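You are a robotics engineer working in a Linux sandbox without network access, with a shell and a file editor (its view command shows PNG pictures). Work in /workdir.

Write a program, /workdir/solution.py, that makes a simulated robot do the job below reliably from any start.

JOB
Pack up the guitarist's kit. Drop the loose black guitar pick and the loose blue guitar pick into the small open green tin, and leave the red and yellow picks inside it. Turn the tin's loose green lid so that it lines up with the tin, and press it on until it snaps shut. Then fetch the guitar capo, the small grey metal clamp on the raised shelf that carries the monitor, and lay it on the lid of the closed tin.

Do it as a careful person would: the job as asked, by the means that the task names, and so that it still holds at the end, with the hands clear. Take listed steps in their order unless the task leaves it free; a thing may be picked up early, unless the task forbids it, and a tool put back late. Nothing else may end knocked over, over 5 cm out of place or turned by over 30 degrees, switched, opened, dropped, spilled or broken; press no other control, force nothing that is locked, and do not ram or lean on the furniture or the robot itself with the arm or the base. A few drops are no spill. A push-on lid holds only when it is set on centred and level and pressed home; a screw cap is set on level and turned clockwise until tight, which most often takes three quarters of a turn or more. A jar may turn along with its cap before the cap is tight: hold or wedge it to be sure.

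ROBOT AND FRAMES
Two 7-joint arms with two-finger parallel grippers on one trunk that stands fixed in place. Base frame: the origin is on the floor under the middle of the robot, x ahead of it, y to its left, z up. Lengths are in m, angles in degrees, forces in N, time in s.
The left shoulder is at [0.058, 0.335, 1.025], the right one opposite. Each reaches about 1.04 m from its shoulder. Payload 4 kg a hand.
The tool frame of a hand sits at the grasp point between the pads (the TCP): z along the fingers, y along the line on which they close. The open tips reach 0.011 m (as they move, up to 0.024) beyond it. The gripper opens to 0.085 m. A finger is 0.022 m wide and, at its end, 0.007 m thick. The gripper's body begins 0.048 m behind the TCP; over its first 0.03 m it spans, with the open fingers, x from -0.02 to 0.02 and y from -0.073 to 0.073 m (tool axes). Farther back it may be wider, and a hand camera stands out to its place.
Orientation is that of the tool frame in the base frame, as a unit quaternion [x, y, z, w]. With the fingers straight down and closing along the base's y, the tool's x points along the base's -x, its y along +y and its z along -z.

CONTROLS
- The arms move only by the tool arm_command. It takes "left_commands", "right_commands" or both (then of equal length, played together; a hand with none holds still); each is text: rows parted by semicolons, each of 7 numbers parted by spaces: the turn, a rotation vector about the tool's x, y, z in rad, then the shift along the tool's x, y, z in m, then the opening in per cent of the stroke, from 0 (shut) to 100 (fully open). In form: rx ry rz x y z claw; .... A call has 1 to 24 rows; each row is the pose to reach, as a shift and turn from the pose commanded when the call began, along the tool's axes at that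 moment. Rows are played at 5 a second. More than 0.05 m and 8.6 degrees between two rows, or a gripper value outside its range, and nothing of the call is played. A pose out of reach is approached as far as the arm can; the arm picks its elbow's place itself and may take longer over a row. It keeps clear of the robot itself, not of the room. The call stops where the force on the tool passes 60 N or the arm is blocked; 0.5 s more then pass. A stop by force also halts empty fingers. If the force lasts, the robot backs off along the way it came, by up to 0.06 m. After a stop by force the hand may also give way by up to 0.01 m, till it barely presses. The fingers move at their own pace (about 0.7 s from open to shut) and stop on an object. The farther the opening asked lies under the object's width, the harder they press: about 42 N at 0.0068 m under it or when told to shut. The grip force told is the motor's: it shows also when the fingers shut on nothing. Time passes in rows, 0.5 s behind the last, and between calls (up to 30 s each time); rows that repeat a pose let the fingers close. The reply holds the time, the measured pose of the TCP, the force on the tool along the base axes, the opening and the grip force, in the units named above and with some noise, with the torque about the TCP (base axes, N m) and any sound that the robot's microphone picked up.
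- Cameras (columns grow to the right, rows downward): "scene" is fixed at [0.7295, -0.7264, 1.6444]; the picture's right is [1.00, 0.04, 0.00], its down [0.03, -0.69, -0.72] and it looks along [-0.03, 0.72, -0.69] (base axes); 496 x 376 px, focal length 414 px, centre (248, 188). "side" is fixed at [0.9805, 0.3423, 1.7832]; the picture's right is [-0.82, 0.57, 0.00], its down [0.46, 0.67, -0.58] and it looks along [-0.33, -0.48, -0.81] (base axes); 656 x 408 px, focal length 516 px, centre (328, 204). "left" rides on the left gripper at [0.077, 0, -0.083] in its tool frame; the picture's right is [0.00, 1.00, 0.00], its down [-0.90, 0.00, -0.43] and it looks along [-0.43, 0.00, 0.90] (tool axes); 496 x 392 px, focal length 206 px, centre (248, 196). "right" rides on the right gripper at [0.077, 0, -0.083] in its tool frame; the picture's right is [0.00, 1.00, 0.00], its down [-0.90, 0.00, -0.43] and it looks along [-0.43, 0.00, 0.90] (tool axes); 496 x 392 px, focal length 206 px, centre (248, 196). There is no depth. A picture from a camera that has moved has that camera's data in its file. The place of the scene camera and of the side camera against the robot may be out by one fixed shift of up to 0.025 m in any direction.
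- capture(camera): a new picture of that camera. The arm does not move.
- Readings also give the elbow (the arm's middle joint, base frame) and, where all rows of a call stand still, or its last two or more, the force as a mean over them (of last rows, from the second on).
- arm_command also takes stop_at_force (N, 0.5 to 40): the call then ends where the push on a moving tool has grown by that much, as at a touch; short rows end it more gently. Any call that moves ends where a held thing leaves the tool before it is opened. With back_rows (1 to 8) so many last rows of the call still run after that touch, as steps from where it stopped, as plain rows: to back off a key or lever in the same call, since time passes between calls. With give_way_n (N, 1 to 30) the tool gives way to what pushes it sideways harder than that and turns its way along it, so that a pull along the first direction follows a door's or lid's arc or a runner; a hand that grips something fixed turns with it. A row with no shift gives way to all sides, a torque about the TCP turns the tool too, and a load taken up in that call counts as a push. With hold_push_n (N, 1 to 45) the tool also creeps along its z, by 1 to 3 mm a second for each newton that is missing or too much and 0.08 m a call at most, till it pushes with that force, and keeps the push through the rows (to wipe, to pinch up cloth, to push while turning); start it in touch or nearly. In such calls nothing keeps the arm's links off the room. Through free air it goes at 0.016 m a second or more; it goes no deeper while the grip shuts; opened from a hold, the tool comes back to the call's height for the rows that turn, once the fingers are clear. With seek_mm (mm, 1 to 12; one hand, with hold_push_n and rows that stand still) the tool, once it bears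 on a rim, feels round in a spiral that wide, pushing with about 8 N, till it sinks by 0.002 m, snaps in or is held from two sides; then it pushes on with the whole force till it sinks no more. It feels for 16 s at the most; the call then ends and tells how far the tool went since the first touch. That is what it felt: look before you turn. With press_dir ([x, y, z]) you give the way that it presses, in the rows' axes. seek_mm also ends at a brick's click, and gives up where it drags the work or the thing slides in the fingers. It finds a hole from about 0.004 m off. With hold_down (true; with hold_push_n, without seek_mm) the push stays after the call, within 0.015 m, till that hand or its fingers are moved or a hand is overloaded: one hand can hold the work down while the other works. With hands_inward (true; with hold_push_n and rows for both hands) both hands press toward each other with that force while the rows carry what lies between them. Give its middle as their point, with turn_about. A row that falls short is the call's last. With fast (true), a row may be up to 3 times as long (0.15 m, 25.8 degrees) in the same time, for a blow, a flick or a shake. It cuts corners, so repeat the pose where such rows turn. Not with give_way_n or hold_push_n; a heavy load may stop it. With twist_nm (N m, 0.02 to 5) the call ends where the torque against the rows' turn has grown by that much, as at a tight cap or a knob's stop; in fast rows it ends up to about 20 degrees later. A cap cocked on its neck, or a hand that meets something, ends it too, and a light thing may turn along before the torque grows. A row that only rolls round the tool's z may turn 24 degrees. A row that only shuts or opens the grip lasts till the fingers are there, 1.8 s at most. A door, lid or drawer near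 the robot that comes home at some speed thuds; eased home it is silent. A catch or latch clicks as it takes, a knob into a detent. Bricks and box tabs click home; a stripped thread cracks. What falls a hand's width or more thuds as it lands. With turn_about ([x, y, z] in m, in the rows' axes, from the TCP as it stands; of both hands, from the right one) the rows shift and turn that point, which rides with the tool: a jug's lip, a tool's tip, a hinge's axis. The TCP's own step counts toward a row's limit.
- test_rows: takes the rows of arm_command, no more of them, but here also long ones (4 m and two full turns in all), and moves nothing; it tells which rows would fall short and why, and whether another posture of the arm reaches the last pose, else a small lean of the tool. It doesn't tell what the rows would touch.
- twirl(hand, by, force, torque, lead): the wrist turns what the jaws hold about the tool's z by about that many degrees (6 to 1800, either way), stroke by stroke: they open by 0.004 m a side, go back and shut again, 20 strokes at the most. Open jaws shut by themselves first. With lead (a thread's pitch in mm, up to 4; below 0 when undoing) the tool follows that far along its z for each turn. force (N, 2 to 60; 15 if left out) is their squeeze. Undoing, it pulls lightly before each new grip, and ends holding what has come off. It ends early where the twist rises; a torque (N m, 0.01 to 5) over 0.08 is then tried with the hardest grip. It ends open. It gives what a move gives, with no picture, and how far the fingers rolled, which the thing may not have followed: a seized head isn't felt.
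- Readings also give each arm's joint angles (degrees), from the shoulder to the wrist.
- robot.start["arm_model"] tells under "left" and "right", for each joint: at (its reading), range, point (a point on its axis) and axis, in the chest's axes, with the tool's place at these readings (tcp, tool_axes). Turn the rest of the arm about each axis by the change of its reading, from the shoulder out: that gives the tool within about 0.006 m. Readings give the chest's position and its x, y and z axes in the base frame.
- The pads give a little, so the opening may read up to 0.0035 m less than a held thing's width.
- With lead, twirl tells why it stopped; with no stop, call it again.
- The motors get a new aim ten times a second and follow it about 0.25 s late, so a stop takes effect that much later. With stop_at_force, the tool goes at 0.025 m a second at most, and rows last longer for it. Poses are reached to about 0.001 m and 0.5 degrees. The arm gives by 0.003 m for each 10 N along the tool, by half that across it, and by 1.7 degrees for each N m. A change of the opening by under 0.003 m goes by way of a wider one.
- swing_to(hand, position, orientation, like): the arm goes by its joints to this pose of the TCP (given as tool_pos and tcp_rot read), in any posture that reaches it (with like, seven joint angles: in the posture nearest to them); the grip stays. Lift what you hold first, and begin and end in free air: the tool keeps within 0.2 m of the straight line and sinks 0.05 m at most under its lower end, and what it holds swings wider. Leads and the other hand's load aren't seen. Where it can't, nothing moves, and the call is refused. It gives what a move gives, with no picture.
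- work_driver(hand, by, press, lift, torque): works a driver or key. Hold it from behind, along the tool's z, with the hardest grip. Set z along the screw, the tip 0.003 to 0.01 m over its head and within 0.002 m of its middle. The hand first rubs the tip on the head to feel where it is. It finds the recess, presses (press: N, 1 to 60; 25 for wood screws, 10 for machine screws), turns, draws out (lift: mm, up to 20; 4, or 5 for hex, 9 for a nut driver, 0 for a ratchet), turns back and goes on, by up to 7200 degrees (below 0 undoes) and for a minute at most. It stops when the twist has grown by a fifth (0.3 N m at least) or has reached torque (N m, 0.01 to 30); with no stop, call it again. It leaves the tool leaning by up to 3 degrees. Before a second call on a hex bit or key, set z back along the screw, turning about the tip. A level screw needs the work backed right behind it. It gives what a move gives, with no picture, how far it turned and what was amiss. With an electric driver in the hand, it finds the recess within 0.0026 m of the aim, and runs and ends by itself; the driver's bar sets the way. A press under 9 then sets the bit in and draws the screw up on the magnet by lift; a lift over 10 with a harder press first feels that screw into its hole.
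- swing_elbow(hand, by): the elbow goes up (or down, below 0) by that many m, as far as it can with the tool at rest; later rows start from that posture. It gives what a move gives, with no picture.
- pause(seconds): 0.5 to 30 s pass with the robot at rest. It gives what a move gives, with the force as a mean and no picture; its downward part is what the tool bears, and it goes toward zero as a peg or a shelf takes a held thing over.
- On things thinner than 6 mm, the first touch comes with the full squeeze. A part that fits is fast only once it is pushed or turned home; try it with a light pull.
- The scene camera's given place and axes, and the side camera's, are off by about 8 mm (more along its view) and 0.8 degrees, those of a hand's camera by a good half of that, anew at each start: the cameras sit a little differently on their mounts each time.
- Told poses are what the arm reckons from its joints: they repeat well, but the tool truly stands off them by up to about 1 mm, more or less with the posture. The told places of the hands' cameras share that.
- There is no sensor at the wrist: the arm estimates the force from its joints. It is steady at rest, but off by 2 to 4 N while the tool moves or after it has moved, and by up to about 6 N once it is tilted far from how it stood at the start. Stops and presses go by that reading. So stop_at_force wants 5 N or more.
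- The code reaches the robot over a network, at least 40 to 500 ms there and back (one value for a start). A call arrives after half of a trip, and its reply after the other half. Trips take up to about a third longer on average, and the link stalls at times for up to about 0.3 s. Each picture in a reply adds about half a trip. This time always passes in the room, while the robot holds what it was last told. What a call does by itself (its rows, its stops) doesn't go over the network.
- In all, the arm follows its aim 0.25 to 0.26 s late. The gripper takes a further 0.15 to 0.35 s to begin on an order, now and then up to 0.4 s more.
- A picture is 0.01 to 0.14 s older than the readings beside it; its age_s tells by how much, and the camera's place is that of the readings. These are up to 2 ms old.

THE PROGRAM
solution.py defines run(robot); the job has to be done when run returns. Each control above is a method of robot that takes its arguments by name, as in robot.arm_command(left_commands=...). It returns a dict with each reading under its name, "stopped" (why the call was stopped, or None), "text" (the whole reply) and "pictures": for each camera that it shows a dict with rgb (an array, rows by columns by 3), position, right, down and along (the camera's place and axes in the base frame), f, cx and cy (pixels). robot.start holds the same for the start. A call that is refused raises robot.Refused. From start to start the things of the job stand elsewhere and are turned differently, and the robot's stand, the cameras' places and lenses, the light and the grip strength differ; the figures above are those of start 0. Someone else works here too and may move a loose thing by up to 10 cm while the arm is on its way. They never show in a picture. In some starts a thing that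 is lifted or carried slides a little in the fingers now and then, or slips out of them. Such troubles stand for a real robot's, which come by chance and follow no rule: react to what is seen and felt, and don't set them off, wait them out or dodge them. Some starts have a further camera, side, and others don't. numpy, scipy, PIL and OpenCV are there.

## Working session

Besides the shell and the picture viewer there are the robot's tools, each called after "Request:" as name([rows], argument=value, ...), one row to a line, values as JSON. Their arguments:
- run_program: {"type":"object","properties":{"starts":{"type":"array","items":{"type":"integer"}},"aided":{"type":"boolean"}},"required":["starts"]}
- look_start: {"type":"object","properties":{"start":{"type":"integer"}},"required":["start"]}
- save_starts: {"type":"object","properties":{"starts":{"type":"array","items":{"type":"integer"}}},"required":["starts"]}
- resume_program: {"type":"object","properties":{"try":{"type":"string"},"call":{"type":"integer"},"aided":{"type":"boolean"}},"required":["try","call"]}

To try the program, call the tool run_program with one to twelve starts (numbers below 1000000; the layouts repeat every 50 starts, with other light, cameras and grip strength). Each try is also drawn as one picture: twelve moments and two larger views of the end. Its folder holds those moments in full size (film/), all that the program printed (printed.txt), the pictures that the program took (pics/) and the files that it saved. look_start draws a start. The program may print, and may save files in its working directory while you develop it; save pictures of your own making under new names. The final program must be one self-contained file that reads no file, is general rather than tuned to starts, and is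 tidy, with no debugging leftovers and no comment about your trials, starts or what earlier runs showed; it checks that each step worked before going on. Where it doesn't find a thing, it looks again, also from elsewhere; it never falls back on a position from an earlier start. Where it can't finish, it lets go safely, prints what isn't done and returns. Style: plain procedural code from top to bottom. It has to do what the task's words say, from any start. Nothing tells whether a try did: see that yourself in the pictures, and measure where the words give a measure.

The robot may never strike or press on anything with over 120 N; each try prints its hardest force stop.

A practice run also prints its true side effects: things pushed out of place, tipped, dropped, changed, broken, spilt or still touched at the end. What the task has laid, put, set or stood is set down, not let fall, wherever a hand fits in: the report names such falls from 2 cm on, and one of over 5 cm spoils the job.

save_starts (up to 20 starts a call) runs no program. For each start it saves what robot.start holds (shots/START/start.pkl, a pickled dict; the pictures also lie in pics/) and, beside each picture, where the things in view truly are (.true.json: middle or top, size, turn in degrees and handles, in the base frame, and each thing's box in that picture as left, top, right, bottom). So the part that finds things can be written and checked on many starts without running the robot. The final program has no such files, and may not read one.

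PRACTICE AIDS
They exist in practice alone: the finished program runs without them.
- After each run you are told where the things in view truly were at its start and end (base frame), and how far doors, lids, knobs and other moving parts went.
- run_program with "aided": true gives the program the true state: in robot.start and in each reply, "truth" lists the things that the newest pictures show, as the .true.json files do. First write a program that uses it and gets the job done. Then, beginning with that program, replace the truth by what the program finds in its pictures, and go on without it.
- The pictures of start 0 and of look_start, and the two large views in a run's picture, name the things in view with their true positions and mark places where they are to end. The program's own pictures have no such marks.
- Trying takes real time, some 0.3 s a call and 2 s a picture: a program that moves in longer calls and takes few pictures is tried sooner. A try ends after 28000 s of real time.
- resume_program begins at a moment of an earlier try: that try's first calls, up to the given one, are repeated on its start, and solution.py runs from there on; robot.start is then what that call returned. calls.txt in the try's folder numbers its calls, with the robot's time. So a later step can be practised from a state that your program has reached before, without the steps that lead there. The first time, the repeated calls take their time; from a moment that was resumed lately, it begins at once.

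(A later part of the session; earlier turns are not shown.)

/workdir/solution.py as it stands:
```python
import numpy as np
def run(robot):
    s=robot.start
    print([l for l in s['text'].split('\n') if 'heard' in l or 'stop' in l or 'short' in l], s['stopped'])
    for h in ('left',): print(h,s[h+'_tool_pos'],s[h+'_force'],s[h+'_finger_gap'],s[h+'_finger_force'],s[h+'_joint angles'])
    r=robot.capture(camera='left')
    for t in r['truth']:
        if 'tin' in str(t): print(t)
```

Request:
resume_program(try="100_start838", call=102, aided=true)

```text
start 838: the program ran to its end; ended at 212 s after 1 calls; force stops 0; side effects: pick tin/cap is still touched; picture: runs/103_start838/film.png
truly, at the start (base frame, m): guitar pick middle [0.646, -0.024, 0.821], turned 84.0 degrees; pick tin middle [0.809, -0.03, 0.83], turned -176.0 degrees; guitar pick middle [0.869, 0.281, 0.821], turned 162.0 degrees; guitar capo middle [0.988, -0.308, 0.987], turned -93.0 degrees; tin lid middle [0.63, 0.2, 0.824], turned -90.0 degrees
truly, at the end (base frame, m): guitar pick middle [0.795, -0.029, 0.826], turned 33.0 degrees; pick tin middle [0.793, -0.031, 0.83], turned -166.0 degrees; guitar pick middle [0.793, -0.03, 0.827], turned 164.0 degrees; guitar capo middle [0.988, -0.308, 0.987], turned -93.0 degrees; tin lid middle [0.787, -0.027, 0.855], turned -166.0 degrees; guitar pick middle [0.787, -0.015, 0.825], turned -76.0 degrees; guitar pick middle [0.796, -0.049, 0.825], turned -76.0 degrees; grave key middle [0.783, -0.124, 0.827], slid to -0.0 (shut 0.0, open 0.002); escape key middle [0.801, -0.128, 0.827], slid to -0.0 (shut 0.0, open 0.002); tab key middle [0.765, -0.128, 0.827], slid to -0.0 (shut 0.0, open 0.002); caps key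 middle [0.747, -0.131, 0.827], slid to -0.0 (shut 0.0, open 0.002); one key middle [0.783, -0.142, 0.827], slid to -0.0 (shut 0.0, open 0.002); shift key middle [0.728, -0.135, 0.827], slid to -0.0 (shut 0.0, open 0.002); function one key middle [0.801, -0.151, 0.827], slid to -0.0 (shut 0.0, open 0.002); ctrl key middle [0.71, -0.128, 0.827], slid to -0.0 (shut 0.0, open 0.002); letter q key middle [0.765, -0.151, 0.827], slid to -0.0 (shut 0.0, open 0.002)
truly, parts that move: down arrow key slides from 0 (shut) to 2 (open) mm: -0 at the start, -0 to -0 on the way, -0 at the end; back arrow key slides from 0 (shut) to 2 (open) mm: -0 at the start, -0 to -0 on the way, -0 at the end; second ctrl key slides from 0 (shut) to 2 (open) mm: -0 at the start, -0 to -0 on the way, -0 at the end; pop filter turns from 0 (shut) to -60 (open) degrees: -0 at the start, -0 to -0 on the way, -0 at the end; second fn key slides from 0 (shut) to 2 (open) mm: -0 at the start, -0 to -0 on the way, -0 at the end; keypad enter key slides from 0 (shut) to 2 (open) mm: -0 at the start, -0 to -0 on the way, -0 at the end; up arrow key slides from 0 (shut) to 2 (open) mm: -0 at the start, -0 to -0 on the way, -0 at the end; menu key slides from 0 (shut) to 2 (open) mm: -0 at the start, -0 to -0 on the way, -0 at the end
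[] None
left [0.7863, -0.0232, 0.8758] [0.8, 0.6, -1.6] 0.066 29.7 [-4.9, 81.8, -77.3, 40.5, 38.7, 55.2, 54.0]
{'name': 'pick tin', 'centre': [0.793, -0.031, 0.83], 'size': [0.062, 0.082, 0.02], 'yaw': -166.0, 'tilt': 0, 'foot_top_z': [0.82, 0.84]}
{'name': 'tin lid', 'centre': [0.787, -0.027, 0.855], 'size': [0.066, 0.086, 0.008], 'yaw': -166.0, 'tilt': 1, 'foot_top_z': [0.85, 0.859]}
```

```bash
cd /workdir && cp solution_final_d.py solution.py && grep -n 'def slide_free' -A22 job.py && grep -n 'def plan_lid' -A14 job.py && sed -n '/^def seat_lid/,/^# -* capo/p' job.py
```

```text
151:def slide_free(name):
152-    """One go at drawing a hemmed-in thing to a free spot with the fingertips; tells whether it is worth going on."""
153-    expected, plan = state['places'][name], plan_slide(name)
154-    say('SLIDE', name, plan)#DEBUG
155-    if plan is None:
156-        return False
157-    hand, az, lean, past = plan
158-    above = expected[:3] + past * unit(az) - toe(az, lean, 0) + 0.035 * UP
159-    travel(hand, above - 0.06 * unit(az), az, lean, 0)
160-    note([look(hand)])
161-    if moved(state['places'][name], expected, 180):
162-        return True
163-    move(hand, above)
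164-    if touch_top(hand, state['places'].pop(name)[:3] + past * unit(az)):
165-        rise(hand, -0.004)
166-        move(hand, free_spot(hand), step=0.006, stop_at_force=15)
167-    rise(hand, 0.05)
168-    state['places'][name] = state[hand]['pos']
169-    return search(name)
170-
171-
172-# ---------------------------------------------------------------- picks
173-
352:def plan_lid(tin):
353-    """The hand, the headings at the lid and at a tin standing here, and the lean with which both are reached."""
354-    lid, options = state['places']['lid'], []
355-    for hand, lean, flip, tin_flip in itertools.product(SHOULDER, range(12, 53, 5), (0, 180), (0, 180)):
356-        pos, az = lid_pose(lid, lid[3] + flip, lean)
357-        end, end_az = lid_pose(seat(tin), tin[3] + tin_flip, lean)
358-        if reachable(hand, pos, az, lean, 0.035) and reachable(hand, end + [0.007, 0, 0], end_az, lean, 0.02):
359-            cost = (crowding(pos, az, lean, 0.078, 'lid') + lean / 30
360-                    + max(0, 0.02 - clearance(end, end_az, lean, 0.078, furniture())) * 200
361-                    + (abs(wrap(az - bearing(hand, pos))) + abs(wrap(end_az - bearing(hand, end)))) / 200)
362-            options.append((cost, hand, az, end_az, lean))
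363-    return min(options)[1:] if options else None
364-
365-
366-def inspect(hand, name, pos, az, lean):
def seat_lid(hand, lid, tin):
    """Puts the held lid on: tipped, it hooks a corner over the tin's, draws the tin into line and comes level."""
    arm = state[hand]
    az = facing(tin, arm['az'])
    lining_up = Rotation.from_rotvec(np.radians(wrap(tin[3] - lid[3], 180)) * UP)
    grip, axes = lining_up.apply(arm['pos'] - lid[:3]), lining_up.as_matrix() @ arm['axes']
    ahead, across = unit(az), unit(az + np.copysign(90, wrap(bearing(hand, tin) - az)))
    corner = -LID[0] / 2 * ahead - LID[1] / 2 * across - LID[2] * UP
    roomy = reachable(hand, *lid_pose(seat(tin), az, arm['lean']), arm['lean'] + TIPPING[0])
    slope = np.cross(np.radians(TIPPING if roomy else LEAST_TIPPING) @ [ahead, across], UP)
    poses = []
    for shift, up, tipped in HOOKING:
        tip = Rotation.from_rotvec(tipped * slope)
        point = at_height(tin[:3] + corner, tin[2]) + (shift * (ahead + across) + up * UP) / 1000
        poses.append((point + tip.apply(grip - corner), tip.as_matrix() @ axes))
    if not carry(hand, poses[0][0], az, arm['lean'], holds_lid, 0.02):
        return False
    play(hand, poses, stop_at_force=9)
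    feel_down(hand, at_height(arm['pos'], CLOSED_TOP - 0.002 + grip[2]))
    state['places']['tin'] = tin + [*(HOOKING[-1][0] - 1) * (ahead + across) / 1000, 0]
    return holds_lid(hand)


def press_lid(hand):
    """Presses the seated lid home."""
    touch_top(hand, seat(state['places']['tin']))
    for push in (25, 38):
        if not state['snapped']:
            move(hand, hold=7, hold_push_n=push, press_dir=(state[hand]['axes'].T @ -UP).tolist())
    # A push leaves the commanded pose deeper than the measured one, by an amount that only shows in free air.
    rise(hand, 0.05, hold=2)
    adopt(hand, *tool_pose(hand))


def put_lid_on(hand, lid_az, tin_az, lean):
    """One go at closing the tin. A lid on the tin or hard by it is only brought to a free part of the desk."""
    flat = lies_flat(state['places']['lid'])
    pos, az = lid_pose(seat(state['places']['tin']), tin_az, lean)
    # Measured from the pose in which the lid will go on, the camera's errors cancel.
    if flat and not inspect(hand, 'tin', pos + 0.018 * UP, az, lean):
        return
    measured = state['places']['tin']
    pos, az = lid_pose(state['places']['lid'], lid_az, lean)
    if not inspect(hand, 'lid', pos + 0.035 * UP, az, lean):
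        return
    # A glimpse of the tin from over the lid counts only if it shows a clear move.
    if flat and apart(state['places']['tin'], measured) < 0.02:
        state['places']['tin'] = measured
    lid, tin = state['places']['lid'], state['places']['tin']
    state['lid_handled'] = True
    if lies_flat(lid) and clearance(*lid_pose(lid, lid_az, lean), lean, 0.078, [(tin, TIN)]) < 0.001:
        slide_free('lid')
        return
    lid = bring_lid(hand, tin, tin_az, lean) if take_lid(hand, lid_az, lean) and flat else None
    if lid is not None and seat_lid(hand, lid, tin):
        move(hand, gap=0.078, hold=2)
        rise(hand, 0.03)
        if not state['snapped']:
            press_lid(hand)
        say('SNAP', state['snapped'])#DEBUG
    else:
        set_aside(hand, holds_lid)
    if not state['snapped']:
        state['places']['lid'] = state[hand]['pos']
        search('lid')


def close_tin():
    """Puts the lid on the tin and presses it home; tells whether it snapped and is seen shut."""
    state['snapped'] = False
    for _ in range(16):
        if not (known('lid') and known('tin')):
            return False
        plan = plan_lid(state['places']['tin'])
        say('LID', plan)#DEBUG
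        if plan is None:
            turning = plan_turning()
            say('NUDGE', turning)#DEBUG
            if turning is not None:
                turn_tin(*turning)
            elif free_desk(state['places']['lid']) or not slide_free('lid'):
                return False
            continue
        put_lid_on(*plan)
        if state['snapped']:
            hand, _, az, lean = plan
            state.update(cover='closed tin', places={'closed tin': seat(state['places']['tin'])})
            pos, az = lid_pose(state['places']['closed tin'], az, lean)
            inspect(hand, 'closed tin', pos + 0.03 * UP, az, lean)
            return 'closed tin' in state['places']
    return False


# ---------------------------------------------------------------- capo
```

```bash
cd /workdir; ls; wc -l job.py motion.py seeing.py solution.py; cat job.py
```

```text
__pycache__
aid.py
build.sh
cal.pkl
cal2.pkl
cams.pkl
capo_stats.pkl
core.py
data.py
dbg.py
desk_stats.pkl
e1.py
e10.py
e11.py
e13.py
e14.py
e15.py
e16.py
e17.py
e18.py
e19.py
e2.py
e20.py
e21.py
e22.py
e23.py
e24.py
e25.py
e26.py
e27.py
e28.py
e29.py
e3.py
e30.py
e4.py
e5.py
e6.py
e7.py
e8.py
e9.py
ev.py
ev.sh
exp.sh
fake.py
fakevision.py
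job.py
job_024.py
job_049.py
job_056.py
job_064.py
job_071.py
job_072.py
job_079.py
job_080.py
job_088.py
job_091.py
job_100.py
job_aided.py
lib0.py
lib1.py
lib2.py
log.sh
mont.py
motion.py
motion_024.py
motion_049.py
motion_056.py
motion_064.py
motion_071.py
motion_072.py
motion_079.py
motion_080.py
motion_088.py
motion_091.py
motion_100.py
motion_aided.py
mounts.pkl
o1.txt
o10.txt
o2.txt
o48.txt
o9.txt
old_solution.py
pics
probe.py
res.sh
rows.pkl
runs
seeing.py
seeing_024.py
seeing_049.py
seeing_056.py
seeing_064.py
seeing_071.py
seeing_072.py
seeing_079.py
seeing_080.py
seeing_088.py
seeing_091.py
seeing_100.py
shelf_stats.pkl
shots
show.py
sm.py
solution.py
solution_final_a.py
solution_final_b.py
solution_final_c.py
solution_final_d.py
start0
t1.py
t10.py
t11.py
t12.py
t13.py
t14.py
t15.py
t16.py
t17.py
t18.py
t19.py
t2.py
t20.py
t21.py
t22.py
t23.py
t24.py
t25.py
t26.py
t27.py
t28.py
t29.py
t3.py
t30.py
t31.py
t32.py
t33.py
t34.py
t35.py
t36.py
t37.py
t38.py
t39.py
t4.py
t40.py
t41.py
t42.py
t43.py
t44.py
t45.py
t46.py
t47.py
t48.py
t49.py
t5.py
t50.py
t51.py
t52.py
t53.py
t54.py
t55.py
t56.py
t57.py
t58.py
t59.py
t6.py
t60.py
t61.py
t62.py
t63.py
t64.py
t7.py
t8.py
t9.py
tab.py
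tab2.py
tab3.py
tj.sh
tr.sh
trace.txt
truth.py
v
   812 job.py
   400 motion.py
   360 seeing.py
  1545 solution.py
  3117 total


# ---------------------------------------------------------------- looking

def snapshot(hand):
    reply = state['robot'].capture(camera=hand)
    state['truth'] = reply.get('truth')#DEBUG
    picture = reply['pictures'][hand]
    picture['position'] = picture['position'] - state[hand]['too_high'] * UP
    log_view(hand, picture, reply)#DEBUG
    return make_view(picture, tool_pose(hand), float(read(hand, 'finger_gap')))


def look(hand):
    return corrected(snapshot(hand), state[hand]['mount'], state[hand]['cast'])


def possible(name, place):
    """Whether a thing can lie here: a loose pick on the bare desk, the lid on the tin only after it was handled."""
    if name in state['loose']:
        in_tin = 'tin' in state['places'] and outside(place, state['places']['tin'], TIN) < 0
        return not (in_tin or on_keys(place, 0))
    return name != 'lid' or state['lid_handled'] or not on_tin(place)


def note(views):
    """Records where these views show the boxes and the loose picks; returns the names seen."""
    found = []
    for view in views:
        sightings = find_boxes(view)
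        if state['loose']:
            sightings += find_picks(view, DESK + PICK_HEIGHT, WORK_AREA, 0.7)
        found += [(min(quality, 1.5) - apart(place, view['tool'][0]), name, place)
                  for quality, name, place in sightings]
    seen = {}
    for name in ('tin', state['cover'], *state['loose']):
        place = best([sighting for sighting in found if possible(*sighting[1:])], name)
        if place is not None:
            seen[name] = state['places'][name] = place
    report(seen)#DEBUG
    return list(seen)


def survey():
    """Looks over the desk with both hands, which also shows how each camera sits on its hand and how it tints."""
    views = []
    for hand in SHOULDER:
        own = []
        for x, y, az, lean in LOOKOUTS[:6]:
            if hand_for(y) == hand:
                travel(hand, np.array([x, y, LOOKOUT_HEIGHT]), az, lean, FULL_GAP)
                own.append(snapshot(hand))
        mount = fit_mount(own)
        cast = fit_cast([corrected(view, mount, 0) for view in own])
        state[hand].update(mount=mount, cast=cast)
        say('MOUNT', hand, mount, cast)#DEBUG
        views += [corrected(view, mount, cast) for view in own]
    state['keyboard'] = find_keyboard(views)
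    note(views)
    say('KEYBOARD', state['keyboard'])#DEBUG


def hand_for(y):
    return 'left' if y > 0.1 else 'right'


def lookouts(near):
    """Views of the desk from one lookout after another, the nearest first."""
    for x, y, az, lean in sorted(LOOKOUTS, key=lambda spot: apart((spot[0] + 0.1, spot[1]), near)):
        travel(hand_for(y), np.array([x, y, LOOKOUT_HEIGHT]), az, lean, FULL_GAP)
        yield look(hand_for(y))


def search(name):
    """Looks for a thing that isn't where it was thought to be; tells whether it was found."""
    say('SEARCH', name)#DEBUG
    near = state['places'].pop(name, (0.7, 0.1))
    return any(name in note([view]) for view in lookouts(near))


def known(name):
    return name in state['places'] or search(name)


def moved(place, before, period):
    return (apart(place, before) > 0.008 or abs(place[2] - before[2]) > 0.01
            or abs(wrap(place[3] - before[3], period)) > 10)


def refit(view, name):
    """Measures a thing anew at its known place, even if dim or half hidden; tells whether it is there."""
    known_place = state['places'][name]
    if name in state['loose']:
        found = find_picks(view, known_place[2], around(known_place, 0.03), 0.3)
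        found = [pick for pick in found if pick[1] == name and not moved(pick[2], known_place, 360)]
    else:
        found = fit_box(view, name, known_place, (0.01, 0.01, 0, 6), (0.002, 0.002, 1, 2), 0.35)
    state['places'].update({name: place for _, _, place in found})
    report({name: place for _, _, place in found})#DEBUG
    return bool(found)


# ---------------------------------------------------------------- making room

def let_go(hand):
    move(hand, gap=min(FULL_GAP, read(hand, 'finger_gap') + 0.016), hold=2)
    lift_clear(hand, DESK + 0.07)


def free_spot(hand):
    """The nearest point at the hand's height that lies over a free part of the desk, with a free way to it."""
    arm, options = state[hand], []
    boxes = [place for name, place in state['places'].items() if name not in state['loose']]
    for spot in filter(free_desk, desk_grid(arm['pos'][2])):
        if all(apart(spot, box) > 0.125 for box in boxes) and reachable(hand, spot, arm['az'], arm['lean']):
            way = np.linspace(arm['pos'], spot, 8)
            blocked = sum(crowding(pos, arm['az'], arm['lean'], arm['gap'], None) for pos in way)
            options.append((apart(spot, arm['pos']) + blocked / 200, spot))
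    return min(options, key=lambda option: option[0])[1] if options else arm['pos']


def set_aside(hand, holds):
    """Lays what the hand still holds on the nearest free part of the desk, and lifts the hand away."""
    if holds(hand):
        carry(hand, free_spot(hand), None, None, holds)
    if holds(hand):
        feel_down(hand, at_height(state[hand]['pos'], DESK))
    let_go(hand)


def touch_top(hand, place):
    """Sets the shut fingertips on a thing; tells whether they got down to it."""
    az, lean = state[hand]['az'], state[hand]['lean']
    pos = place[:3] - toe(az, lean, 0)
    move(hand, gap=0, hold=2)
    move(hand, aim(hand, pos) + 0.012 * UP, az, lean, stop_at_force=8)
    return feel_down(hand, at_height(state[hand]['pos'], pos[2] - 0.006)) < 0.013


def plan_slide(name):
    """The hand, heading and lean that get the fingertips onto a thing, and how far past its middle; or None."""
    options = []
    for hand, az, lean, past in itertools.product(SHOULDER, range(-90, 91, 10), (25, 35, 45, 55), (5, 2, -1)):
        pos = state['places'][name][:3] + past / 1000 * unit(az) - toe(az, lean, 0)
        if in_reach(hand, pos + 0.035 * UP, az, lean) and clearance(pos, az, lean, 0, furniture()) > -0.002:
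            cost = crowding(pos, az, lean, 0, name) + lean / 60 + abs(wrap(az - bearing(hand, pos))) / 120 - past / 7
            options.append((cost, hand, az, lean, past / 1000))
    return min(options)[1:] if options else None


def slide_free(name):
    """One go at drawing a hemmed-in thing to a free spot with the fingertips; tells whether it is worth going on."""
    expected, plan = state['places'][name], plan_slide(name)
    say('SLIDE', name, plan)#DEBUG
    if plan is None:
        return False
    hand, az, lean, past = plan
    above = expected[:3] + past * unit(az) - toe(az, lean, 0) + 0.035 * UP
    travel(hand, above - 0.06 * unit(az), az, lean, 0)
    note([look(hand)])
    if moved(state['places'][name], expected, 180):
        return True
    move(hand, above)
    if touch_top(hand, state['places'].pop(name)[:3] + past * unit(az)):
        rise(hand, -0.004)
        move(hand, free_spot(hand), step=0.006, stop_at_force=15)
    rise(hand, 0.05)
    state['places'][name] = state[hand]['pos']
    return search(name)


# ---------------------------------------------------------------- picks

def pinch_pose(pick, way, flip, lean):
    """TCP and heading that put the fingertips' low corners on the desk at both ends of a pinch."""
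    turn, width, forward, left, _ = PINCHES[way]
    az = pick[3] + turn + flip
    middle = pick[:3] + forward * unit(pick[3]) + left * unit(pick[3] + 90) - PICK_HEIGHT * UP
    return middle - PICK_HEIGHT / np.tan(np.radians(2 * lean)) * unit(az) - toe(az, lean, width + 0.007), az


def plan_pinch(name, misses, goes):
    """The hand, way, side and lean that reach the pick with most room, or None; ways tried in vain cost more."""
    pick, options = state['places'][name], []
    for hand, way, flip, lean in itertools.product(SHOULDER, range(len(PINCHES)), (-90, 90), (17, 23, 29, 35, 42, 49)):
        pos, az = pinch_pose(pick, way, flip, lean)
        tight = crowding(pos, az, lean, PINCHES[way][1] + 0.007, name)
        if reachable(hand, pos, az, lean, 0.03) and tight < 5:
            in_vain = max(misses.count((hand, way, flip)), goes.count((hand, way, flip)) - 1)
            cost = (tight + 1.1 * (way > 0) + abs(lean - PINCHES[way][4]) / 50 + 0.2 * state[hand]['parked']
                    + abs(wrap(az - bearing(hand, pos))) / 120 + 0.25 * in_vain)
            options.append((cost, hand, way, flip, lean))
    return min(options)[1:] if options else None


def holds_pick(hand):
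    return read(hand, 'finger_force') > 0.45


def topple(hand, pos):
    """Lays a pick flat that may have landed on its edge, where it hardly shows from above."""
    move(hand, pos + 0.012 * UP, gap=0.036, stop_at_force=8)
    for gap in (0.012, 0.036):
        move(hand, gap=gap, hold=2)


def pinch(name, plan, misses):
    """One go at lifting a pick by its rim; tells whether the hand holds it."""
    hand, way, flip, lean = plan
    expected, width = state['places'][name], PINCHES[way][1]
    pos, az = pinch_pose(expected, way, flip, lean)
    travel(hand, pos + 0.03 * UP, az, lean, 0.05)
    view = look(hand)
    if name not in note([view]) and not refit(view, name):
        if misses:
            topple(hand, pos)
        misses.append((hand, way, flip))
        search(name)
        return False
    if moved(state['places'][name], expected, 360):
        return False
    pos, az = pinch_pose(state['places'][name], way, flip, lean)
    # After misses the aim varies, in case the camera is off.
    pos = aim(hand, pos) + (0, 0, -0.001, 0.001, -0.002)[len(misses) % 5] * unit(az)
    move(hand, pos + 0.015 * UP, az, gap=width + 0.007, stop_at_force=8)
    if touch_desk(hand, pos):
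        # A light squeeze holds the thin rim; a hard one rides over it.
        rise(hand, -0.0015, gap=width - (0.0015, 0.0019, 0.0012)[len(misses) % 3], hold=2)
        rise(hand, 0.01, step=0.004)
        say('PINCH', name, plan, holds_pick(hand))#DEBUG
        if holds_pick(hand):
            return True
    misses.append((hand, way, flip))
    move(hand, gap=width + 0.007, hold=1)
    return False


def over_tin(hand, z):
    """A pose with the fingertips over the middle of the tin, as near to the present lean as reach allows."""
    tin = state['places']['tin']
    for aside, lean in itertools.product((0, 25, -25, 50), np.arange(state[hand]['lean'], 62, 3)):
        az = bearing(hand, tin) + aside
        pos = at_height(tin, z) - toe(az, lean, 0.024)
        if reachable(hand, pos, az, lean, 0.02):
            break
    return pos, az, lean


def bring_to_tin(hand):
    """Carries the held pick low to the tin and down into it; tells whether it got there."""
    rise(hand, 0.022, step=0.01)
    for _ in range(4):
        expected = state['places']['tin']
        avoid = state['keyboard'] + [(place, LID) for name, place in state['places'].items() if name == 'lid']
        if not carry_over_desk(hand, *over_tin(hand, DESK + 0.032), holds_pick, avoid):
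            break
        view = look(hand)
        if 'tin' not in note([view]) and not refit(view, 'tin'):
            arm = state[hand]
            carry(hand, *stand_off(hand, arm['pos'], arm['az'], arm['lean'], 0.07), None, holds_pick)
            if 'tin' not in note([look(hand)]):
                del state['places']['tin']
                break
        if apart(state['places']['tin'], expected) < 0.012:
            pos, az, lean = over_tin(hand, TIN_FLOOR + 0.007)
            above = at_height(pos, state[hand]['pos'][2])
            return carry(hand, above, az, lean, holds_pick) and feel_down(hand, pos) < 0.008
    set_aside(hand, holds_pick)
    return False


def seen_in_tin(view, name):
    found = find_picks(view, TIN_FLOOR + 0.003, around(state['places']['tin'], 0.045), 0.38)
    say('INTIN', [(round(float(q), 2), n) for q, n, _ in found])#DEBUG
    return any(colour == name and outside(place, state['places']['tin'], TIN) < -0.01 for _, colour, place in found)


def seen_on_rim(view, name):
    """The place of a pick that lies across a corner of the tin's rim, or None."""
    tin, found = state['places']['tin'], []
    for sighting in find_picks(view, tin[2] + PICK_HEIGHT, around(tin, 0.06), 0.38):
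        from_walls = TIN[:2] / 2 - abs(level_axes(tin[3]) @ (sighting[2] - tin)[:2])
        if from_walls.min() > -0.002 and from_walls.max() < 0.016:
            found.append(sighting)
    return best(found, name)


def wipe_in(hand, pick):
    """Draws a pick off the rim into the tin with the fingertips."""
    say('WIPE', pick)#DEBUG
    inward = unit(heading_to(pick, state['places']['tin']))
    travel(hand, *over_tin(hand, DESK + 0.05), 0)
    touch_top(hand, pick[:3] + 0.003 * inward)
    move(hand, state[hand]['pos'] + 0.015 * inward - 0.002 * UP, step=0.003, stop_at_force=15)
    rise(hand, 0.04)


def landing(hand, name, let_go_inside):
    """Looks where a pick went that has left the fingers: 'tin', 'desk' or None."""
    for view in itertools.chain([look(hand)], lookouts(tcp(hand))):
        on_desk, tin_known = name in note([view]), 'tin' in state['places']
        on_rim = seen_on_rim(view, name) if tin_known else None
        if on_rim is not None:
            wipe_in(hand, on_rim)
        elif tin_known and (let_go_inside or not on_desk) and seen_in_tin(view, name):
< truncated lines 494-668 >
...en and not moved(state['places']['tin'], tin, 180) else None


def seat_lid(hand, lid, tin):
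    """Puts the held lid on: tipped, it hooks a corner over the tin's, draws the tin into line and comes level."""
    arm = state[hand]
    az = facing(tin, arm['az'])
    lining_up = Rotation.from_rotvec(np.radians(wrap(tin[3] - lid[3], 180)) * UP)
    grip, axes = lining_up.apply(arm['pos'] - lid[:3]), lining_up.as_matrix() @ arm['axes']
    ahead, across = unit(az), unit(az + np.copysign(90, wrap(bearing(hand, tin) - az)))
    corner = -LID[0] / 2 * ahead - LID[1] / 2 * across - LID[2] * UP
    roomy = reachable(hand, *lid_pose(seat(tin), az, arm['lean']), arm['lean'] + TIPPING[0])
    slope = np.cross(np.radians(TIPPING if roomy else LEAST_TIPPING) @ [ahead, across], UP)
    poses = []
    for shift, up, tipped in HOOKING:
        tip = Rotation.from_rotvec(tipped * slope)
        point = at_height(tin[:3] + corner, tin[2]) + (shift * (ahead + across) + up * UP) / 1000
        poses.append((point + tip.apply(grip - corner), tip.as_matrix() @ axes))
    if not carry(hand, poses[0][0], az, arm['lean'], holds_lid, 0.02):
        return False
    play(hand, poses, stop_at_force=9)
    feel_down(hand, at_height(arm['pos'], CLOSED_TOP - 0.002 + grip[2]))
    state['places']['tin'] = tin + [*(HOOKING[-1][0] - 1) * (ahead + across) / 1000, 0]
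    return holds_lid(hand)


def press_lid(hand):
    """Presses the seated lid home."""
    touch_top(hand, seat(state['places']['tin']))
    for push in (25, 38):
        if not state['snapped']:
            move(hand, hold=7, hold_push_n=push, press_dir=(state[hand]['axes'].T @ -UP).tolist())
    # A push leaves the commanded pose deeper than the measured one, by an amount that only shows in free air.
    rise(hand, 0.05, hold=2)
    adopt(hand, *tool_pose(hand))


def put_lid_on(hand, lid_az, tin_az, lean):
    """One go at closing the tin. A lid on the tin or hard by it is only brought to a free part of the desk."""
    flat = lies_flat(state['places']['lid'])
    pos, az = lid_pose(seat(state['places']['tin']), tin_az, lean)
    # Measured from the pose in which the lid will go on, the camera's errors cancel.
    if flat and not inspect(hand, 'tin', pos + 0.018 * UP, az, lean):
        return
    measured = state['places']['tin']
    pos, az = lid_pose(state['places']['lid'], lid_az, lean)
    if not inspect(hand, 'lid', pos + 0.035 * UP, az, lean):
        return
    # A glimpse of the tin from over the lid counts only if it shows a clear move.
    if flat and apart(state['places']['tin'], measured) < 0.02:
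        state['places']['tin'] = measured
    lid, tin = state['places']['lid'], state['places']['tin']
    state['lid_handled'] = True
    if lies_flat(lid) and clearance(*lid_pose(lid, lid_az, lean), lean, 0.078, [(tin, TIN)]) < 0.001:
        slide_free('lid')
        return
    lid = bring_lid(hand, tin, tin_az, lean) if take_lid(hand, lid_az, lean) and flat else None
    if lid is not None and seat_lid(hand, lid, tin):
        move(hand, gap=0.078, hold=2)
        rise(hand, 0.03)
        if not state['snapped']:
            press_lid(hand)
        say('SNAP', state['snapped'])#DEBUG
    else:
        set_aside(hand, holds_lid)
    if not state['snapped']:
        state['places']['lid'] = state[hand]['pos']
        search('lid')


def close_tin():
    """Puts the lid on the tin and presses it home; tells whether it snapped and is seen shut."""
    state['snapped'] = False
    for _ in range(16):
        if not (known('lid') and known('tin')):
            return False
        plan = plan_lid(state['places']['tin'])
        say('LID', plan)#DEBUG
        if plan is None:
            turning = plan_turning()
            say('NUDGE', turning)#DEBUG
            if turning is not None:
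                turn_tin(*turning)
            elif free_desk(state['places']['lid']) or not slide_free('lid'):
                return False
            continue
        put_lid_on(*plan)
        if state['snapped']:
            hand, _, az, lean = plan
            state.update(cover='closed tin', places={'closed tin': seat(state['places']['tin'])})
            pos, az = lid_pose(state['places']['closed tin'], az, lean)
            inspect(hand, 'closed tin', pos + 0.03 * UP, az, lean)
            return 'closed tin' in state['places']
    return False


# ---------------------------------------------------------------- capo

def capo_pose(capo, flip, lean):
    """TCP and heading for jaws that span the length of the capo's bar or, a quarter turn on, the capo's width."""
    az = capo[3] + flip
    middle, span = (-CAPO_MIDDLE, BAR[0]) if flip % 180 == 0 else (-0.0025, CAPO_WIDTH)
    pos = capo[:3] - (BAR[2] - 0.002) * UP + middle * unit(capo[3]) - toe(az, lean, span)
    while min(clearance(pos, az, lean, gap, state['keyboard']) for gap in (span, FULL_GAP)) < 0.002:
        pos = pos + 0.001 * UP
    return pos, az


def holds_capo(hand):
    return read(hand, 'finger_force') > 3 and read(hand, 'finger_gap') > 0.035


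def capo_on(lid, heading):
    return np.array([lid[0], lid[1], CLOSED_TOP + BAR[2], heading])


def plan_laying(hand, flip, lean):
    """Cost and heading at which this grip lays the capo on the lid, lengthwise if reach allows; or None."""
    lid, options = state['places']['closed tin'], []
    for heading in range(-180, 180, 10):
        pos, az = capo_pose(capo_on(lid, heading), flip, lean)
        if reachable(hand, pos, az, lean, 0.035):
            cost = abs(wrap(heading + 90 - lid[3], 180)) / 100 + (wrap(az - bearing(hand, pos)) / 50) ** 2
            options.append((cost + max(0, 0.02 - clearance(pos, az, lean, FULL_GAP, furniture())) * 200, heading))
    return min(options) if options else None


def turns_over(flip, lean):
    return flip % 180 == 90 and lean == TURNING_OVER[0]


def plan_capo(capo, misses):
    """The hand, side and lean with which the capo can be lifted and laid on the lid; grips that missed cost more."""
    options = []
    leans = (55, 62) if capo[2] > SHELF else (20, 30, 40, 50, 58)
    for hand, flip, lean in itertools.product(SHOULDER, (0, 90, 180, 270), leans):
        pos, az = capo_pose(capo, flip, lean)
        laying = reachable(hand, pos + 0.01 * UP, az, lean, 0.02) and plan_laying(hand, flip, lean)
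        if laying:
            cost = (crowding(pos, az, lean, FULL_GAP, None) + abs(wrap(az - bearing(hand, pos))) / 120 + laying[0] / 3
                    + (lean > 55) + 1.5 * misses.count(flip) + 4 * (not capo[4] and not turns_over(flip, lean)))
            options.append((cost, hand, flip, lean))
    return min(options)[1:] if options else None


def capo_on_shelf(view):
    return best(find_capo(view, SHELF + BAR[2], SHELF_AREA), 'capo')


def capo_below(view, area):
    """The place of a capo that lies on the closed tin or, within an area, on the desk or the keyboard; or None."""
    found = find_capo(view, CLOSED_TOP + BAR[2], around(state['places']['closed tin'], 0.04))
    found += find_capo(view, DESK + BAR[2], area)
    found += [sighting for sighting in find_capo(view, KEYS + BAR[2], area) if on_keys(sighting[2], 0.01)]
    return best([sighting for sighting in found
                 if sum(apart(sighting[2], place) < 0.015 for place in state['no_capo']) < 2], 'capo')


def capo_near(view, expected):
    """The capo's place in a close view, or None. Where it is expected a dim sighting will do, except on the keys."""
    capo = capo_on_shelf(view) if expected[2] > SHELF else capo_below(view, around(expected, 0.12))
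    if capo is not None or on_keys(expected, 0.01):
        return capo
    dim = find_capo(view, expected[2], around(expected, 0.07), 1.25)
    return best([sighting for sighting in dim if apart(sighting[2], expected) < 0.012], 'capo')


def search_capo(near):
    """Looks for the capo round a point: on the shelf if the point is that high, then on the desk."""
    say('SEARCH capo', near)#DEBUG
    if near[2] > SHELF:
        for x, y in SHELF_LOOKOUTS:
            travel('right', np.array([x, y, SHELF + 0.085]), 0, 55, FULL_GAP)
            capo = capo_on_shelf(look('right'))
            if capo is not None:
                return capo
    for view in lookouts(near):
        capo = capo_below(view, WHOLE_DESK)
        if capo is not None:
            return capo
    return None


def take_capo(capo, plan, misses):
    """Grips the capo and lifts it. Returns the place at which it was last seen, or None, and whether it is held."""
    hand, flip, lean = plan
    pos, az = capo_pose(capo, flip, lean)
    travel(hand, pos + 0.03 * UP - 0.015 * unit(az), az, lean, FULL_GAP)
    seen = capo_near(look(hand), capo)
    report({'capo': seen})#DEBUG
    if seen is None:
        state['no_capo'].append(capo)
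    elif moved(seen, capo, 360):
        return seen, False
    else:
        pos, az = capo_pose(seen, flip, lean)
        pos = aim(hand, pos)
        move(hand, pos + 0.022 * UP, az, stop_at_force=8)
        if feel_down(hand, pos) < 0.006:
            move(hand, gap=0.055 if flip % 180 == 0 else 0.03, hold=2)
            if carry(hand, state[hand]['pos'] + 0.012 * UP, az, lean, holds_capo, 0.005):
                return seen, True
        move(hand, gap=FULL_GAP, hold=2)
        rise(hand, 0.025)
    misses.append(flip)
    return seen, False


def look_past_capo(hand, flip):
    """A view with the held capo left out."""
    view, heading = look(hand), state[hand]['az'] - flip
    held = [*(tcp(hand) - capo_pose(np.array([0, 0, 0, heading]), flip, state[hand]['lean'])[0]), heading]
    hide(view, to_pixels(view, 1.1 * capo_outline(True), [held]))
    return view


def bring_capo(hand, flip, lean):
    """Carries the held capo to the closed tin and lowers it onto the lid; tells whether it rests there."""
    arm = state[hand]
    level = capo_pose(capo_on((0, 0), 0), flip, lean)[0][2] + 0.028
    if arm['pos'][2] > SHELF and not carry(hand, np.array([0.84, *arm['pos'][1:]]), 0, lean, holds_capo):
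        return False
    if not carry(hand, at_height(arm['pos'], level), None, lean, holds_capo):
        return False
    for _ in range(4):
        expected, laying = state['places']['closed tin'], plan_laying(hand, flip, lean)
        if laying is None:
            return False
        pos, az = capo_pose(capo_on(expected, laying[1]), flip, lean)
        for distance in (0.11, 0.17):
            spot, heading = stand_off(hand, at_height(pos, level), az, lean, distance)
            if not carry_over_desk(hand, spot, heading, lean, holds_capo, state['keyboard']):
                return False
            view = look_past_capo(hand, flip)
            if 'closed tin' in note([view]) or refit(view, 'closed tin'):
                break
        else:
            return False
        if apart(state['places']['closed tin'], expected) < 0.012:
            pos = pos + at_height(state['places']['closed tin'] - expected, 0)
            if not carry(hand, at_height(pos, level), az, lean, holds_capo):
                return False
            # A drooping capo touches early and is levelled by the next push.
            for _ in range(3):
                if feel_down(hand, pos - 0.006 * UP) < 0.01:
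                    break
            return holds_capo(hand)
    return False


def turn_over(hand, flip, lean):
    """Takes the overturned capo to where there is room and, if the grip allows, tips it right side up."""
    arm, options = state[hand], []
    for spot, az in itertools.product(desk_grid(DESK + 0.085), range(-120, 121, 30)):
        room = spot[0] > 0.59 and not on_keys(spot, 0.09) and apart(spot, state['places']['closed tin']) > 0.15
        if room and all(reachable(hand, spot, az, each) for each in (lean, *TURNING_OVER)):
            cost = sum(crowding(spot - 0.04 * UP, az, each, FULL_GAP, None) for each in TURNING_OVER)
            options.append((cost + apart(spot, arm['pos']) + abs(abs(az - bearing(hand, spot)) - 80) / 100, spot, az))
    if options:
        _, spot, az = min(options, key=lambda option: option[0])
        say('TURN OVER', spot, az)#DEBUG
        last_lean = TURNING_OVER[1] if turns_over(flip, lean) else lean
        way = (at_height(arm['pos'], spot[2]), None, lean), (spot, az, lean), (spot, az, last_lean)
        if all(carry(hand, *pose, holds_capo) for pose in way):
            feel_down(hand, at_height(spot, DESK + 0.01))
            move(hand, gap=FULL_GAP, hold=2)


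def lay_capo():
    """Fetches the capo and lays it on the lid; tells whether it is seen lying there."""
    capo, misses = search_capo(np.array([0.9, -0.3, SHELF + BAR[2]])), []
    for _ in range(16):
        plan = None if capo is None else plan_capo(capo, misses)
        say('CAPO', capo, plan)#DEBUG
        if plan is None:
            return False
        hand = plan[0]
        capo, held = take_capo(capo, plan, misses)
        laid = held and capo[4] and bring_capo(*plan)
        if held: say('LAID', laid)#DEBUG
        if laid:
            let_go(hand)
            capo = capo_near(look(hand), capo_on(state['places']['closed tin'], 0))
        elif held:
            if not capo[4]:
                turn_over(*plan)
            tin_missed = capo[4] and holds_capo(hand)
            set_aside(hand, holds_capo)
            capo = search_capo(tcp(hand))
            if tin_missed and not search('closed tin'):
                return False
        if capo is None:
            capo = search_capo(tcp(hand))
        report({'capo': capo})#DEBUG
        lid = state['places']['closed tin']
        if laid and capo is not None and capo[4] and capo[2] > CLOSED_TOP and apart(capo, lid) < 0.016:
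            return True
    return False


# ---------------------------------------------------------------- the job

def pack(todo):
    """Takes the steps in their order, and strikes each off the list once it is seen to be done."""
    survey()
    for name in ('black', 'blue'):
        if stow_pick(name):
            state['loose'].remove(name)
            state['places'].pop(name, None)
            todo.remove(f'{name} pick into the tin')
    if not state['loose'] and close_tin():
        todo.remove('lid pressed on')
        if lay_capo():
            todo.remove('capo on the lid')


def run(robot):
    state.update(robot=robot, reply=robot.start, places={}, keyboard=[], loose=['black', 'blue'],
                 cover='lid', lid_handled=False, snapped=False, turned=0, no_capo=[])
    for hand in SHOULDER:
        state[hand] = {'gap': FULL_GAP, 'parked': False, 'too_high': 0.0}
        adopt(hand, *tool_pose(hand))
    todo = ['black pick into the tin', 'blue pick into the tin', 'lid pressed on', 'capo on the lid']
    try:
        pack(todo)
    except robot.Refused as refusal:
        print('The robot refused a call:', refusal)
        for hand in filter(holds_pick, SHOULDER):
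            set_aside(hand, holds_pick)
    finally: dump()#DEBUG
    for hand in SHOULDER:
        park(hand)
    print('Not done: ' + ', '.join(todo) if todo else 'Done.')
```

```bash
cd /workdir; sed -n 305,500p job.py
```

```text
        elif tin_known and (let_go_inside or not on_desk) and seen_in_tin(view, name):
            return 'tin'
        elif on_desk:
            return 'desk'
    return 'tin' if let_go_inside else None


def stow_pick(name):
    """Puts one loose pick into the tin; tells whether it is in there."""
    misses, goes, let_go_inside = [], [], False
    for _ in range(30):
        if not (known('tin') and known(name)):
            return let_go_inside
        plan = plan_pinch(name, misses, goes)
        if plan is None:
            if not slide_free(name):
                return False
            continue
        goes.append(plan[:3])
        if not pinch(name, plan, misses):
            continue
        hand = plan[0]
        let_go_inside = bring_to_tin(hand)
        say('CARRIED', name, let_go_inside)#DEBUG
        move(hand, gap=state[hand]['gap'] + 0.008, hold=2)
        lift_clear(hand, DESK + 0.075)
        move(hand, gap=0.07, hold=1)
        where = landing(hand, name, let_go_inside)
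        if where != 'desk':
            return where == 'tin'
    return False


# ---------------------------------------------------------------- lid

def lid_pose(place, toward, lean):
    """TCP and heading for jaws that span the width of a lid lying at this place."""
    az = facing(place, toward)
    back = min(0.008, 0.003 / np.tan(np.radians(lean)) - 0.003 * np.tan(np.radians(lean)))
    return place[:3] - (LID[2] - 0.001) * UP - back * unit(az) - toe(az, lean, LID[1]), az


def seat(tin):
    """The lid's place on a closed tin."""
    return np.array([tin[0], tin[1], CLOSED_TOP, tin[3]])


def plan_lid(tin):
    """The hand, the headings at the lid and at a tin standing here, and the lean with which both are reached."""
    lid, options = state['places']['lid'], []
    for hand, lean, flip, tin_flip in itertools.product(SHOULDER, range(12, 53, 5), (0, 180), (0, 180)):
        pos, az = lid_pose(lid, lid[3] + flip, lean)
        end, end_az = lid_pose(seat(tin), tin[3] + tin_flip, lean)
        if reachable(hand, pos, az, lean, 0.035) and reachable(hand, end + [0.007, 0, 0], end_az, lean, 0.02):
            cost = (crowding(pos, az, lean, 0.078, 'lid') + lean / 30
                    + max(0, 0.02 - clearance(end, end_az, lean, 0.078, furniture())) * 200
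                    + (abs(wrap(az - bearing(hand, pos))) + abs(wrap(end_az - bearing(hand, end)))) / 200)
            options.append((cost, hand, az, end_az, lean))
    return min(options)[1:] if options else None


def inspect(hand, name, pos, az, lean):
    """Looks at a box from a pose close to it, or else from farther off; tells whether it is where it was expected."""
    expected = state['places'][name]
    travel(hand, pos, az, lean, FULL_GAP)
    view = look(hand)
    if name in note([view]) or refit(view, name):
        return not moved(state['places'][name], expected, 180)
    if not search(name) or moved(state['places'][name], expected, 180):
        return False
    travel(hand, pos, az, lean, FULL_GAP)
    return True


def wall_pose(tin, side, flip, lean):
    """TCP and heading for jaws astride the end wall that lies on this side of the tin."""
    side = facing(tin, side)
    return tin[:3] + (TIN[0] / 2 - 0.001) * unit(side) - 0.009 * UP - toe(side + flip, lean, 0), side + flip


def turned(tin, turn):
    return tin + [-abs(turn) * PULL, 0, 0, turn]


def plan_turning():
    """The least turn that brings the tin's long axis within reach, and the grip on an end wall for it."""
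    tin, options = state['places']['tin'], []
    for turn in (sign * size for size in range(7, 23, 3) for sign in (1, -1)):
        if abs(state['turned'] + turn) > 23 or not plan_lid(turned(tin, turn - np.copysign(4, turn))):
            continue
        goal = turned(tin, turn)
        in_the_way = sum(max(0, 0.003 + overlap(goal, TIN, *box))
                         for box in state['keyboard'] + [(state['places']['lid'], LID)])
        for hand, side, flip, lean in itertools.product(SHOULDER, (tin[3], tin[3] + 180), (90, -90), range(20, 56, 5)):
            pos, az = wall_pose(tin, side, flip, lean)
            if reachable(hand, pos, az, lean, 0.04) and reachable(hand, *wall_pose(goal, side, flip, lean), lean):
                cost = abs(turn) / 10 + lean / 60 + 100 * in_the_way + crowding(pos, az, lean, 0.02, 'tin')
                options.append((cost, turn, hand, side, flip, lean))
    return min(options)[1:] if options else None


def turn_tin(turn, hand, side, flip, lean):
    """Slides the tin round on the desk by its wall."""
    pos, az = wall_pose(state['places']['tin'], side, flip, lean)
    if not inspect(hand, 'tin', pos + 0.04 * UP, az, lean):
        return
    tin = state['places']['tin']
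    pos, az = wall_pose(tin, side, flip, lean)
    pos = aim(hand, pos)
    move(hand, pos + 0.03 * UP, az, gap=0.02, hold=2)
    if feel_down(hand, pos) < 0.004:
        move(hand, gap=0, hold=2)
        move(hand, *wall_pose(turned(tin, turn), side, flip, lean), step=0.003, stop_at_force=10)
        move(hand, gap=0.016, hold=2)
    rise(hand, 0.04)
    inspect(hand, 'tin', state[hand]['pos'], state[hand]['az'], lean)
    state['turned'] += wrap(state['places'].get('tin', tin)[3] - tin[3], 180)


def holds_lid(hand):
    """Whether the jaws grip the lid; the tin is narrower."""
    return read(hand, 'finger_force') > 3 and read(hand, 'finger_gap') > 0.0635


def lies_flat(lid):
    return lid[2] < DESK + LID[2] + 0.004 and not on_tin(lid)


def lid_grip(lid, tin, az):
    """Where to grip a lid, and the roll of the jaws. A lid that leans on the tin needs them low or aslant."""
    if lies_flat(lid) or apart(lid, tin) < 0.03:
        return lid, 0
    ahead, left = min((rim(tin, TIN) - lid[:2]) @ level_axes(az).T / LID[:2], key=np.linalg.norm)
    if abs(left) > abs(ahead):
        return np.array([lid[0], lid[1], DESK + 0.021, lid[3]]), np.copysign(18, left)
    lower = min(0.008, lid[2] - DESK - LID[2])
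    return lid + [*(0.015 * unit(facing(lid, heading_to(tin, lid))) - lower * UP), 0], 0


def take_lid(hand, az, lean):
    """Grips the lid across its width and lifts it; tells whether the hand holds it."""
    lid, roll = lid_grip(state['places']['lid'], state['places']['tin'], facing(state['places']['lid'], az))
    pos, az = lid_pose(lid, az, lean)
    roll = next((share * roll for share in (1, 0.7, 0.4) if in_reach(hand, pos, az, lean, share * roll)), 0)
    level = pos[2] + CLOSED_TOP + 0.02 - lid[2]
    pos = aim(hand, lid[:3] + frame(az, lean, roll) @ frame(az, lean).T @ (pos - lid[:3]))
    move(hand, pos + 0.015 * UP, az, gap=0.078 if lies_flat(lid) else FULL_GAP, roll=roll, stop_at_force=8)
    if lies_flat(lid) and not touch_desk(hand, at_height(pos, DESK - toe(az, lean, 0.078)[2])):
        return False
    if feel_down(hand, pos, roll=roll) > 0.005:
        return False
    move(hand, gap=0.055, roll=roll, hold=2)
    return holds_lid(hand) and carry(hand, at_height(state[hand]['pos'], level), az, lean, holds_lid, 0.01)


def held_lid(hand, view):
    """The place of the lid in the fingers, or None."""
    az, lean = state[hand]['az'], state[hand]['lean']
    guess = [*(tcp(hand) - lid_pose(np.array([0, 0, 0, az]), az, lean)[0]), az]
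    return best(fit_box(view, 'lid', guess, (0.014, 0.014, 0.008, 4), (0.002, 0.002, 0.002, 2), 0.5), 'lid')


def bring_lid(hand, tin, az, lean):
    """Brings the held lid to just short of the tin; returns the lid's place if the tin is still there, else None."""
    pos, az = lid_pose(seat(tin), az, lean)
    if not carry_over_desk(hand, *stand_off(hand, pos + 0.02 * UP, az, lean, 0.1), lean, holds_lid, state['keyboard']):
        return None
    view = look(hand)
    lid = held_lid(hand, view)
    if lid is None:
        return None
    hide(view, to_pixels(view, rectangle(LID), lid[None]))
    if fit_box(view, 'tin', tin, (0.003, 0.003, 0, 2), (0.0015, 0.0015, 1, 1), 0.35, enough=0.68):
        return lid
    seen = 'tin' in note([view]) or refit(view, 'tin')
    return lid if seen and not moved(state['places']['tin'], tin, 180) else None


def seat_lid(hand, lid, tin):
    """Puts the held lid on: tipped, it hooks a corner over the tin's, draws the tin into line and comes level."""
    arm = state[hand]
    az = facing(tin, arm['az'])
    lining_up = Rotation.from_rotvec(np.radians(wrap(tin[3] - lid[3], 180)) * UP)
    grip, axes = lining_up.apply(arm['pos'] - lid[:3]), lining_up.as_matrix() @ arm['axes']
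    ahead, across = unit(az), unit(az + np.copysign(90, wrap(bearing(hand, tin) - az)))
    corner = -LID[0] / 2 * ahead - LID[1] / 2 * across - LID[2] * UP
    roomy = reachable(hand, *lid_pose(seat(tin), az, arm['lean']), arm['lean'] + TIPPING[0])
    slope = np.cross(np.radians(TIPPING if roomy else LEAST_TIPPING) @ [ahead, across], UP)
    poses = []
    for shift, up, tipped in HOOKING:
        tip = Rotation.from_rotvec(tipped * slope)
        point = at_height(tin[:3] + corner, tin[2]) + (shift * (ahead + across) + up * UP) / 1000
        poses.append((point + tip.apply(grip - corner), tip.as_matrix() @ axes))
    if not carry(hand, poses[0][0], az, arm['lean'], holds_lid, 0.02):
        return False
    play(hand, poses, stop_at_force=9)
```

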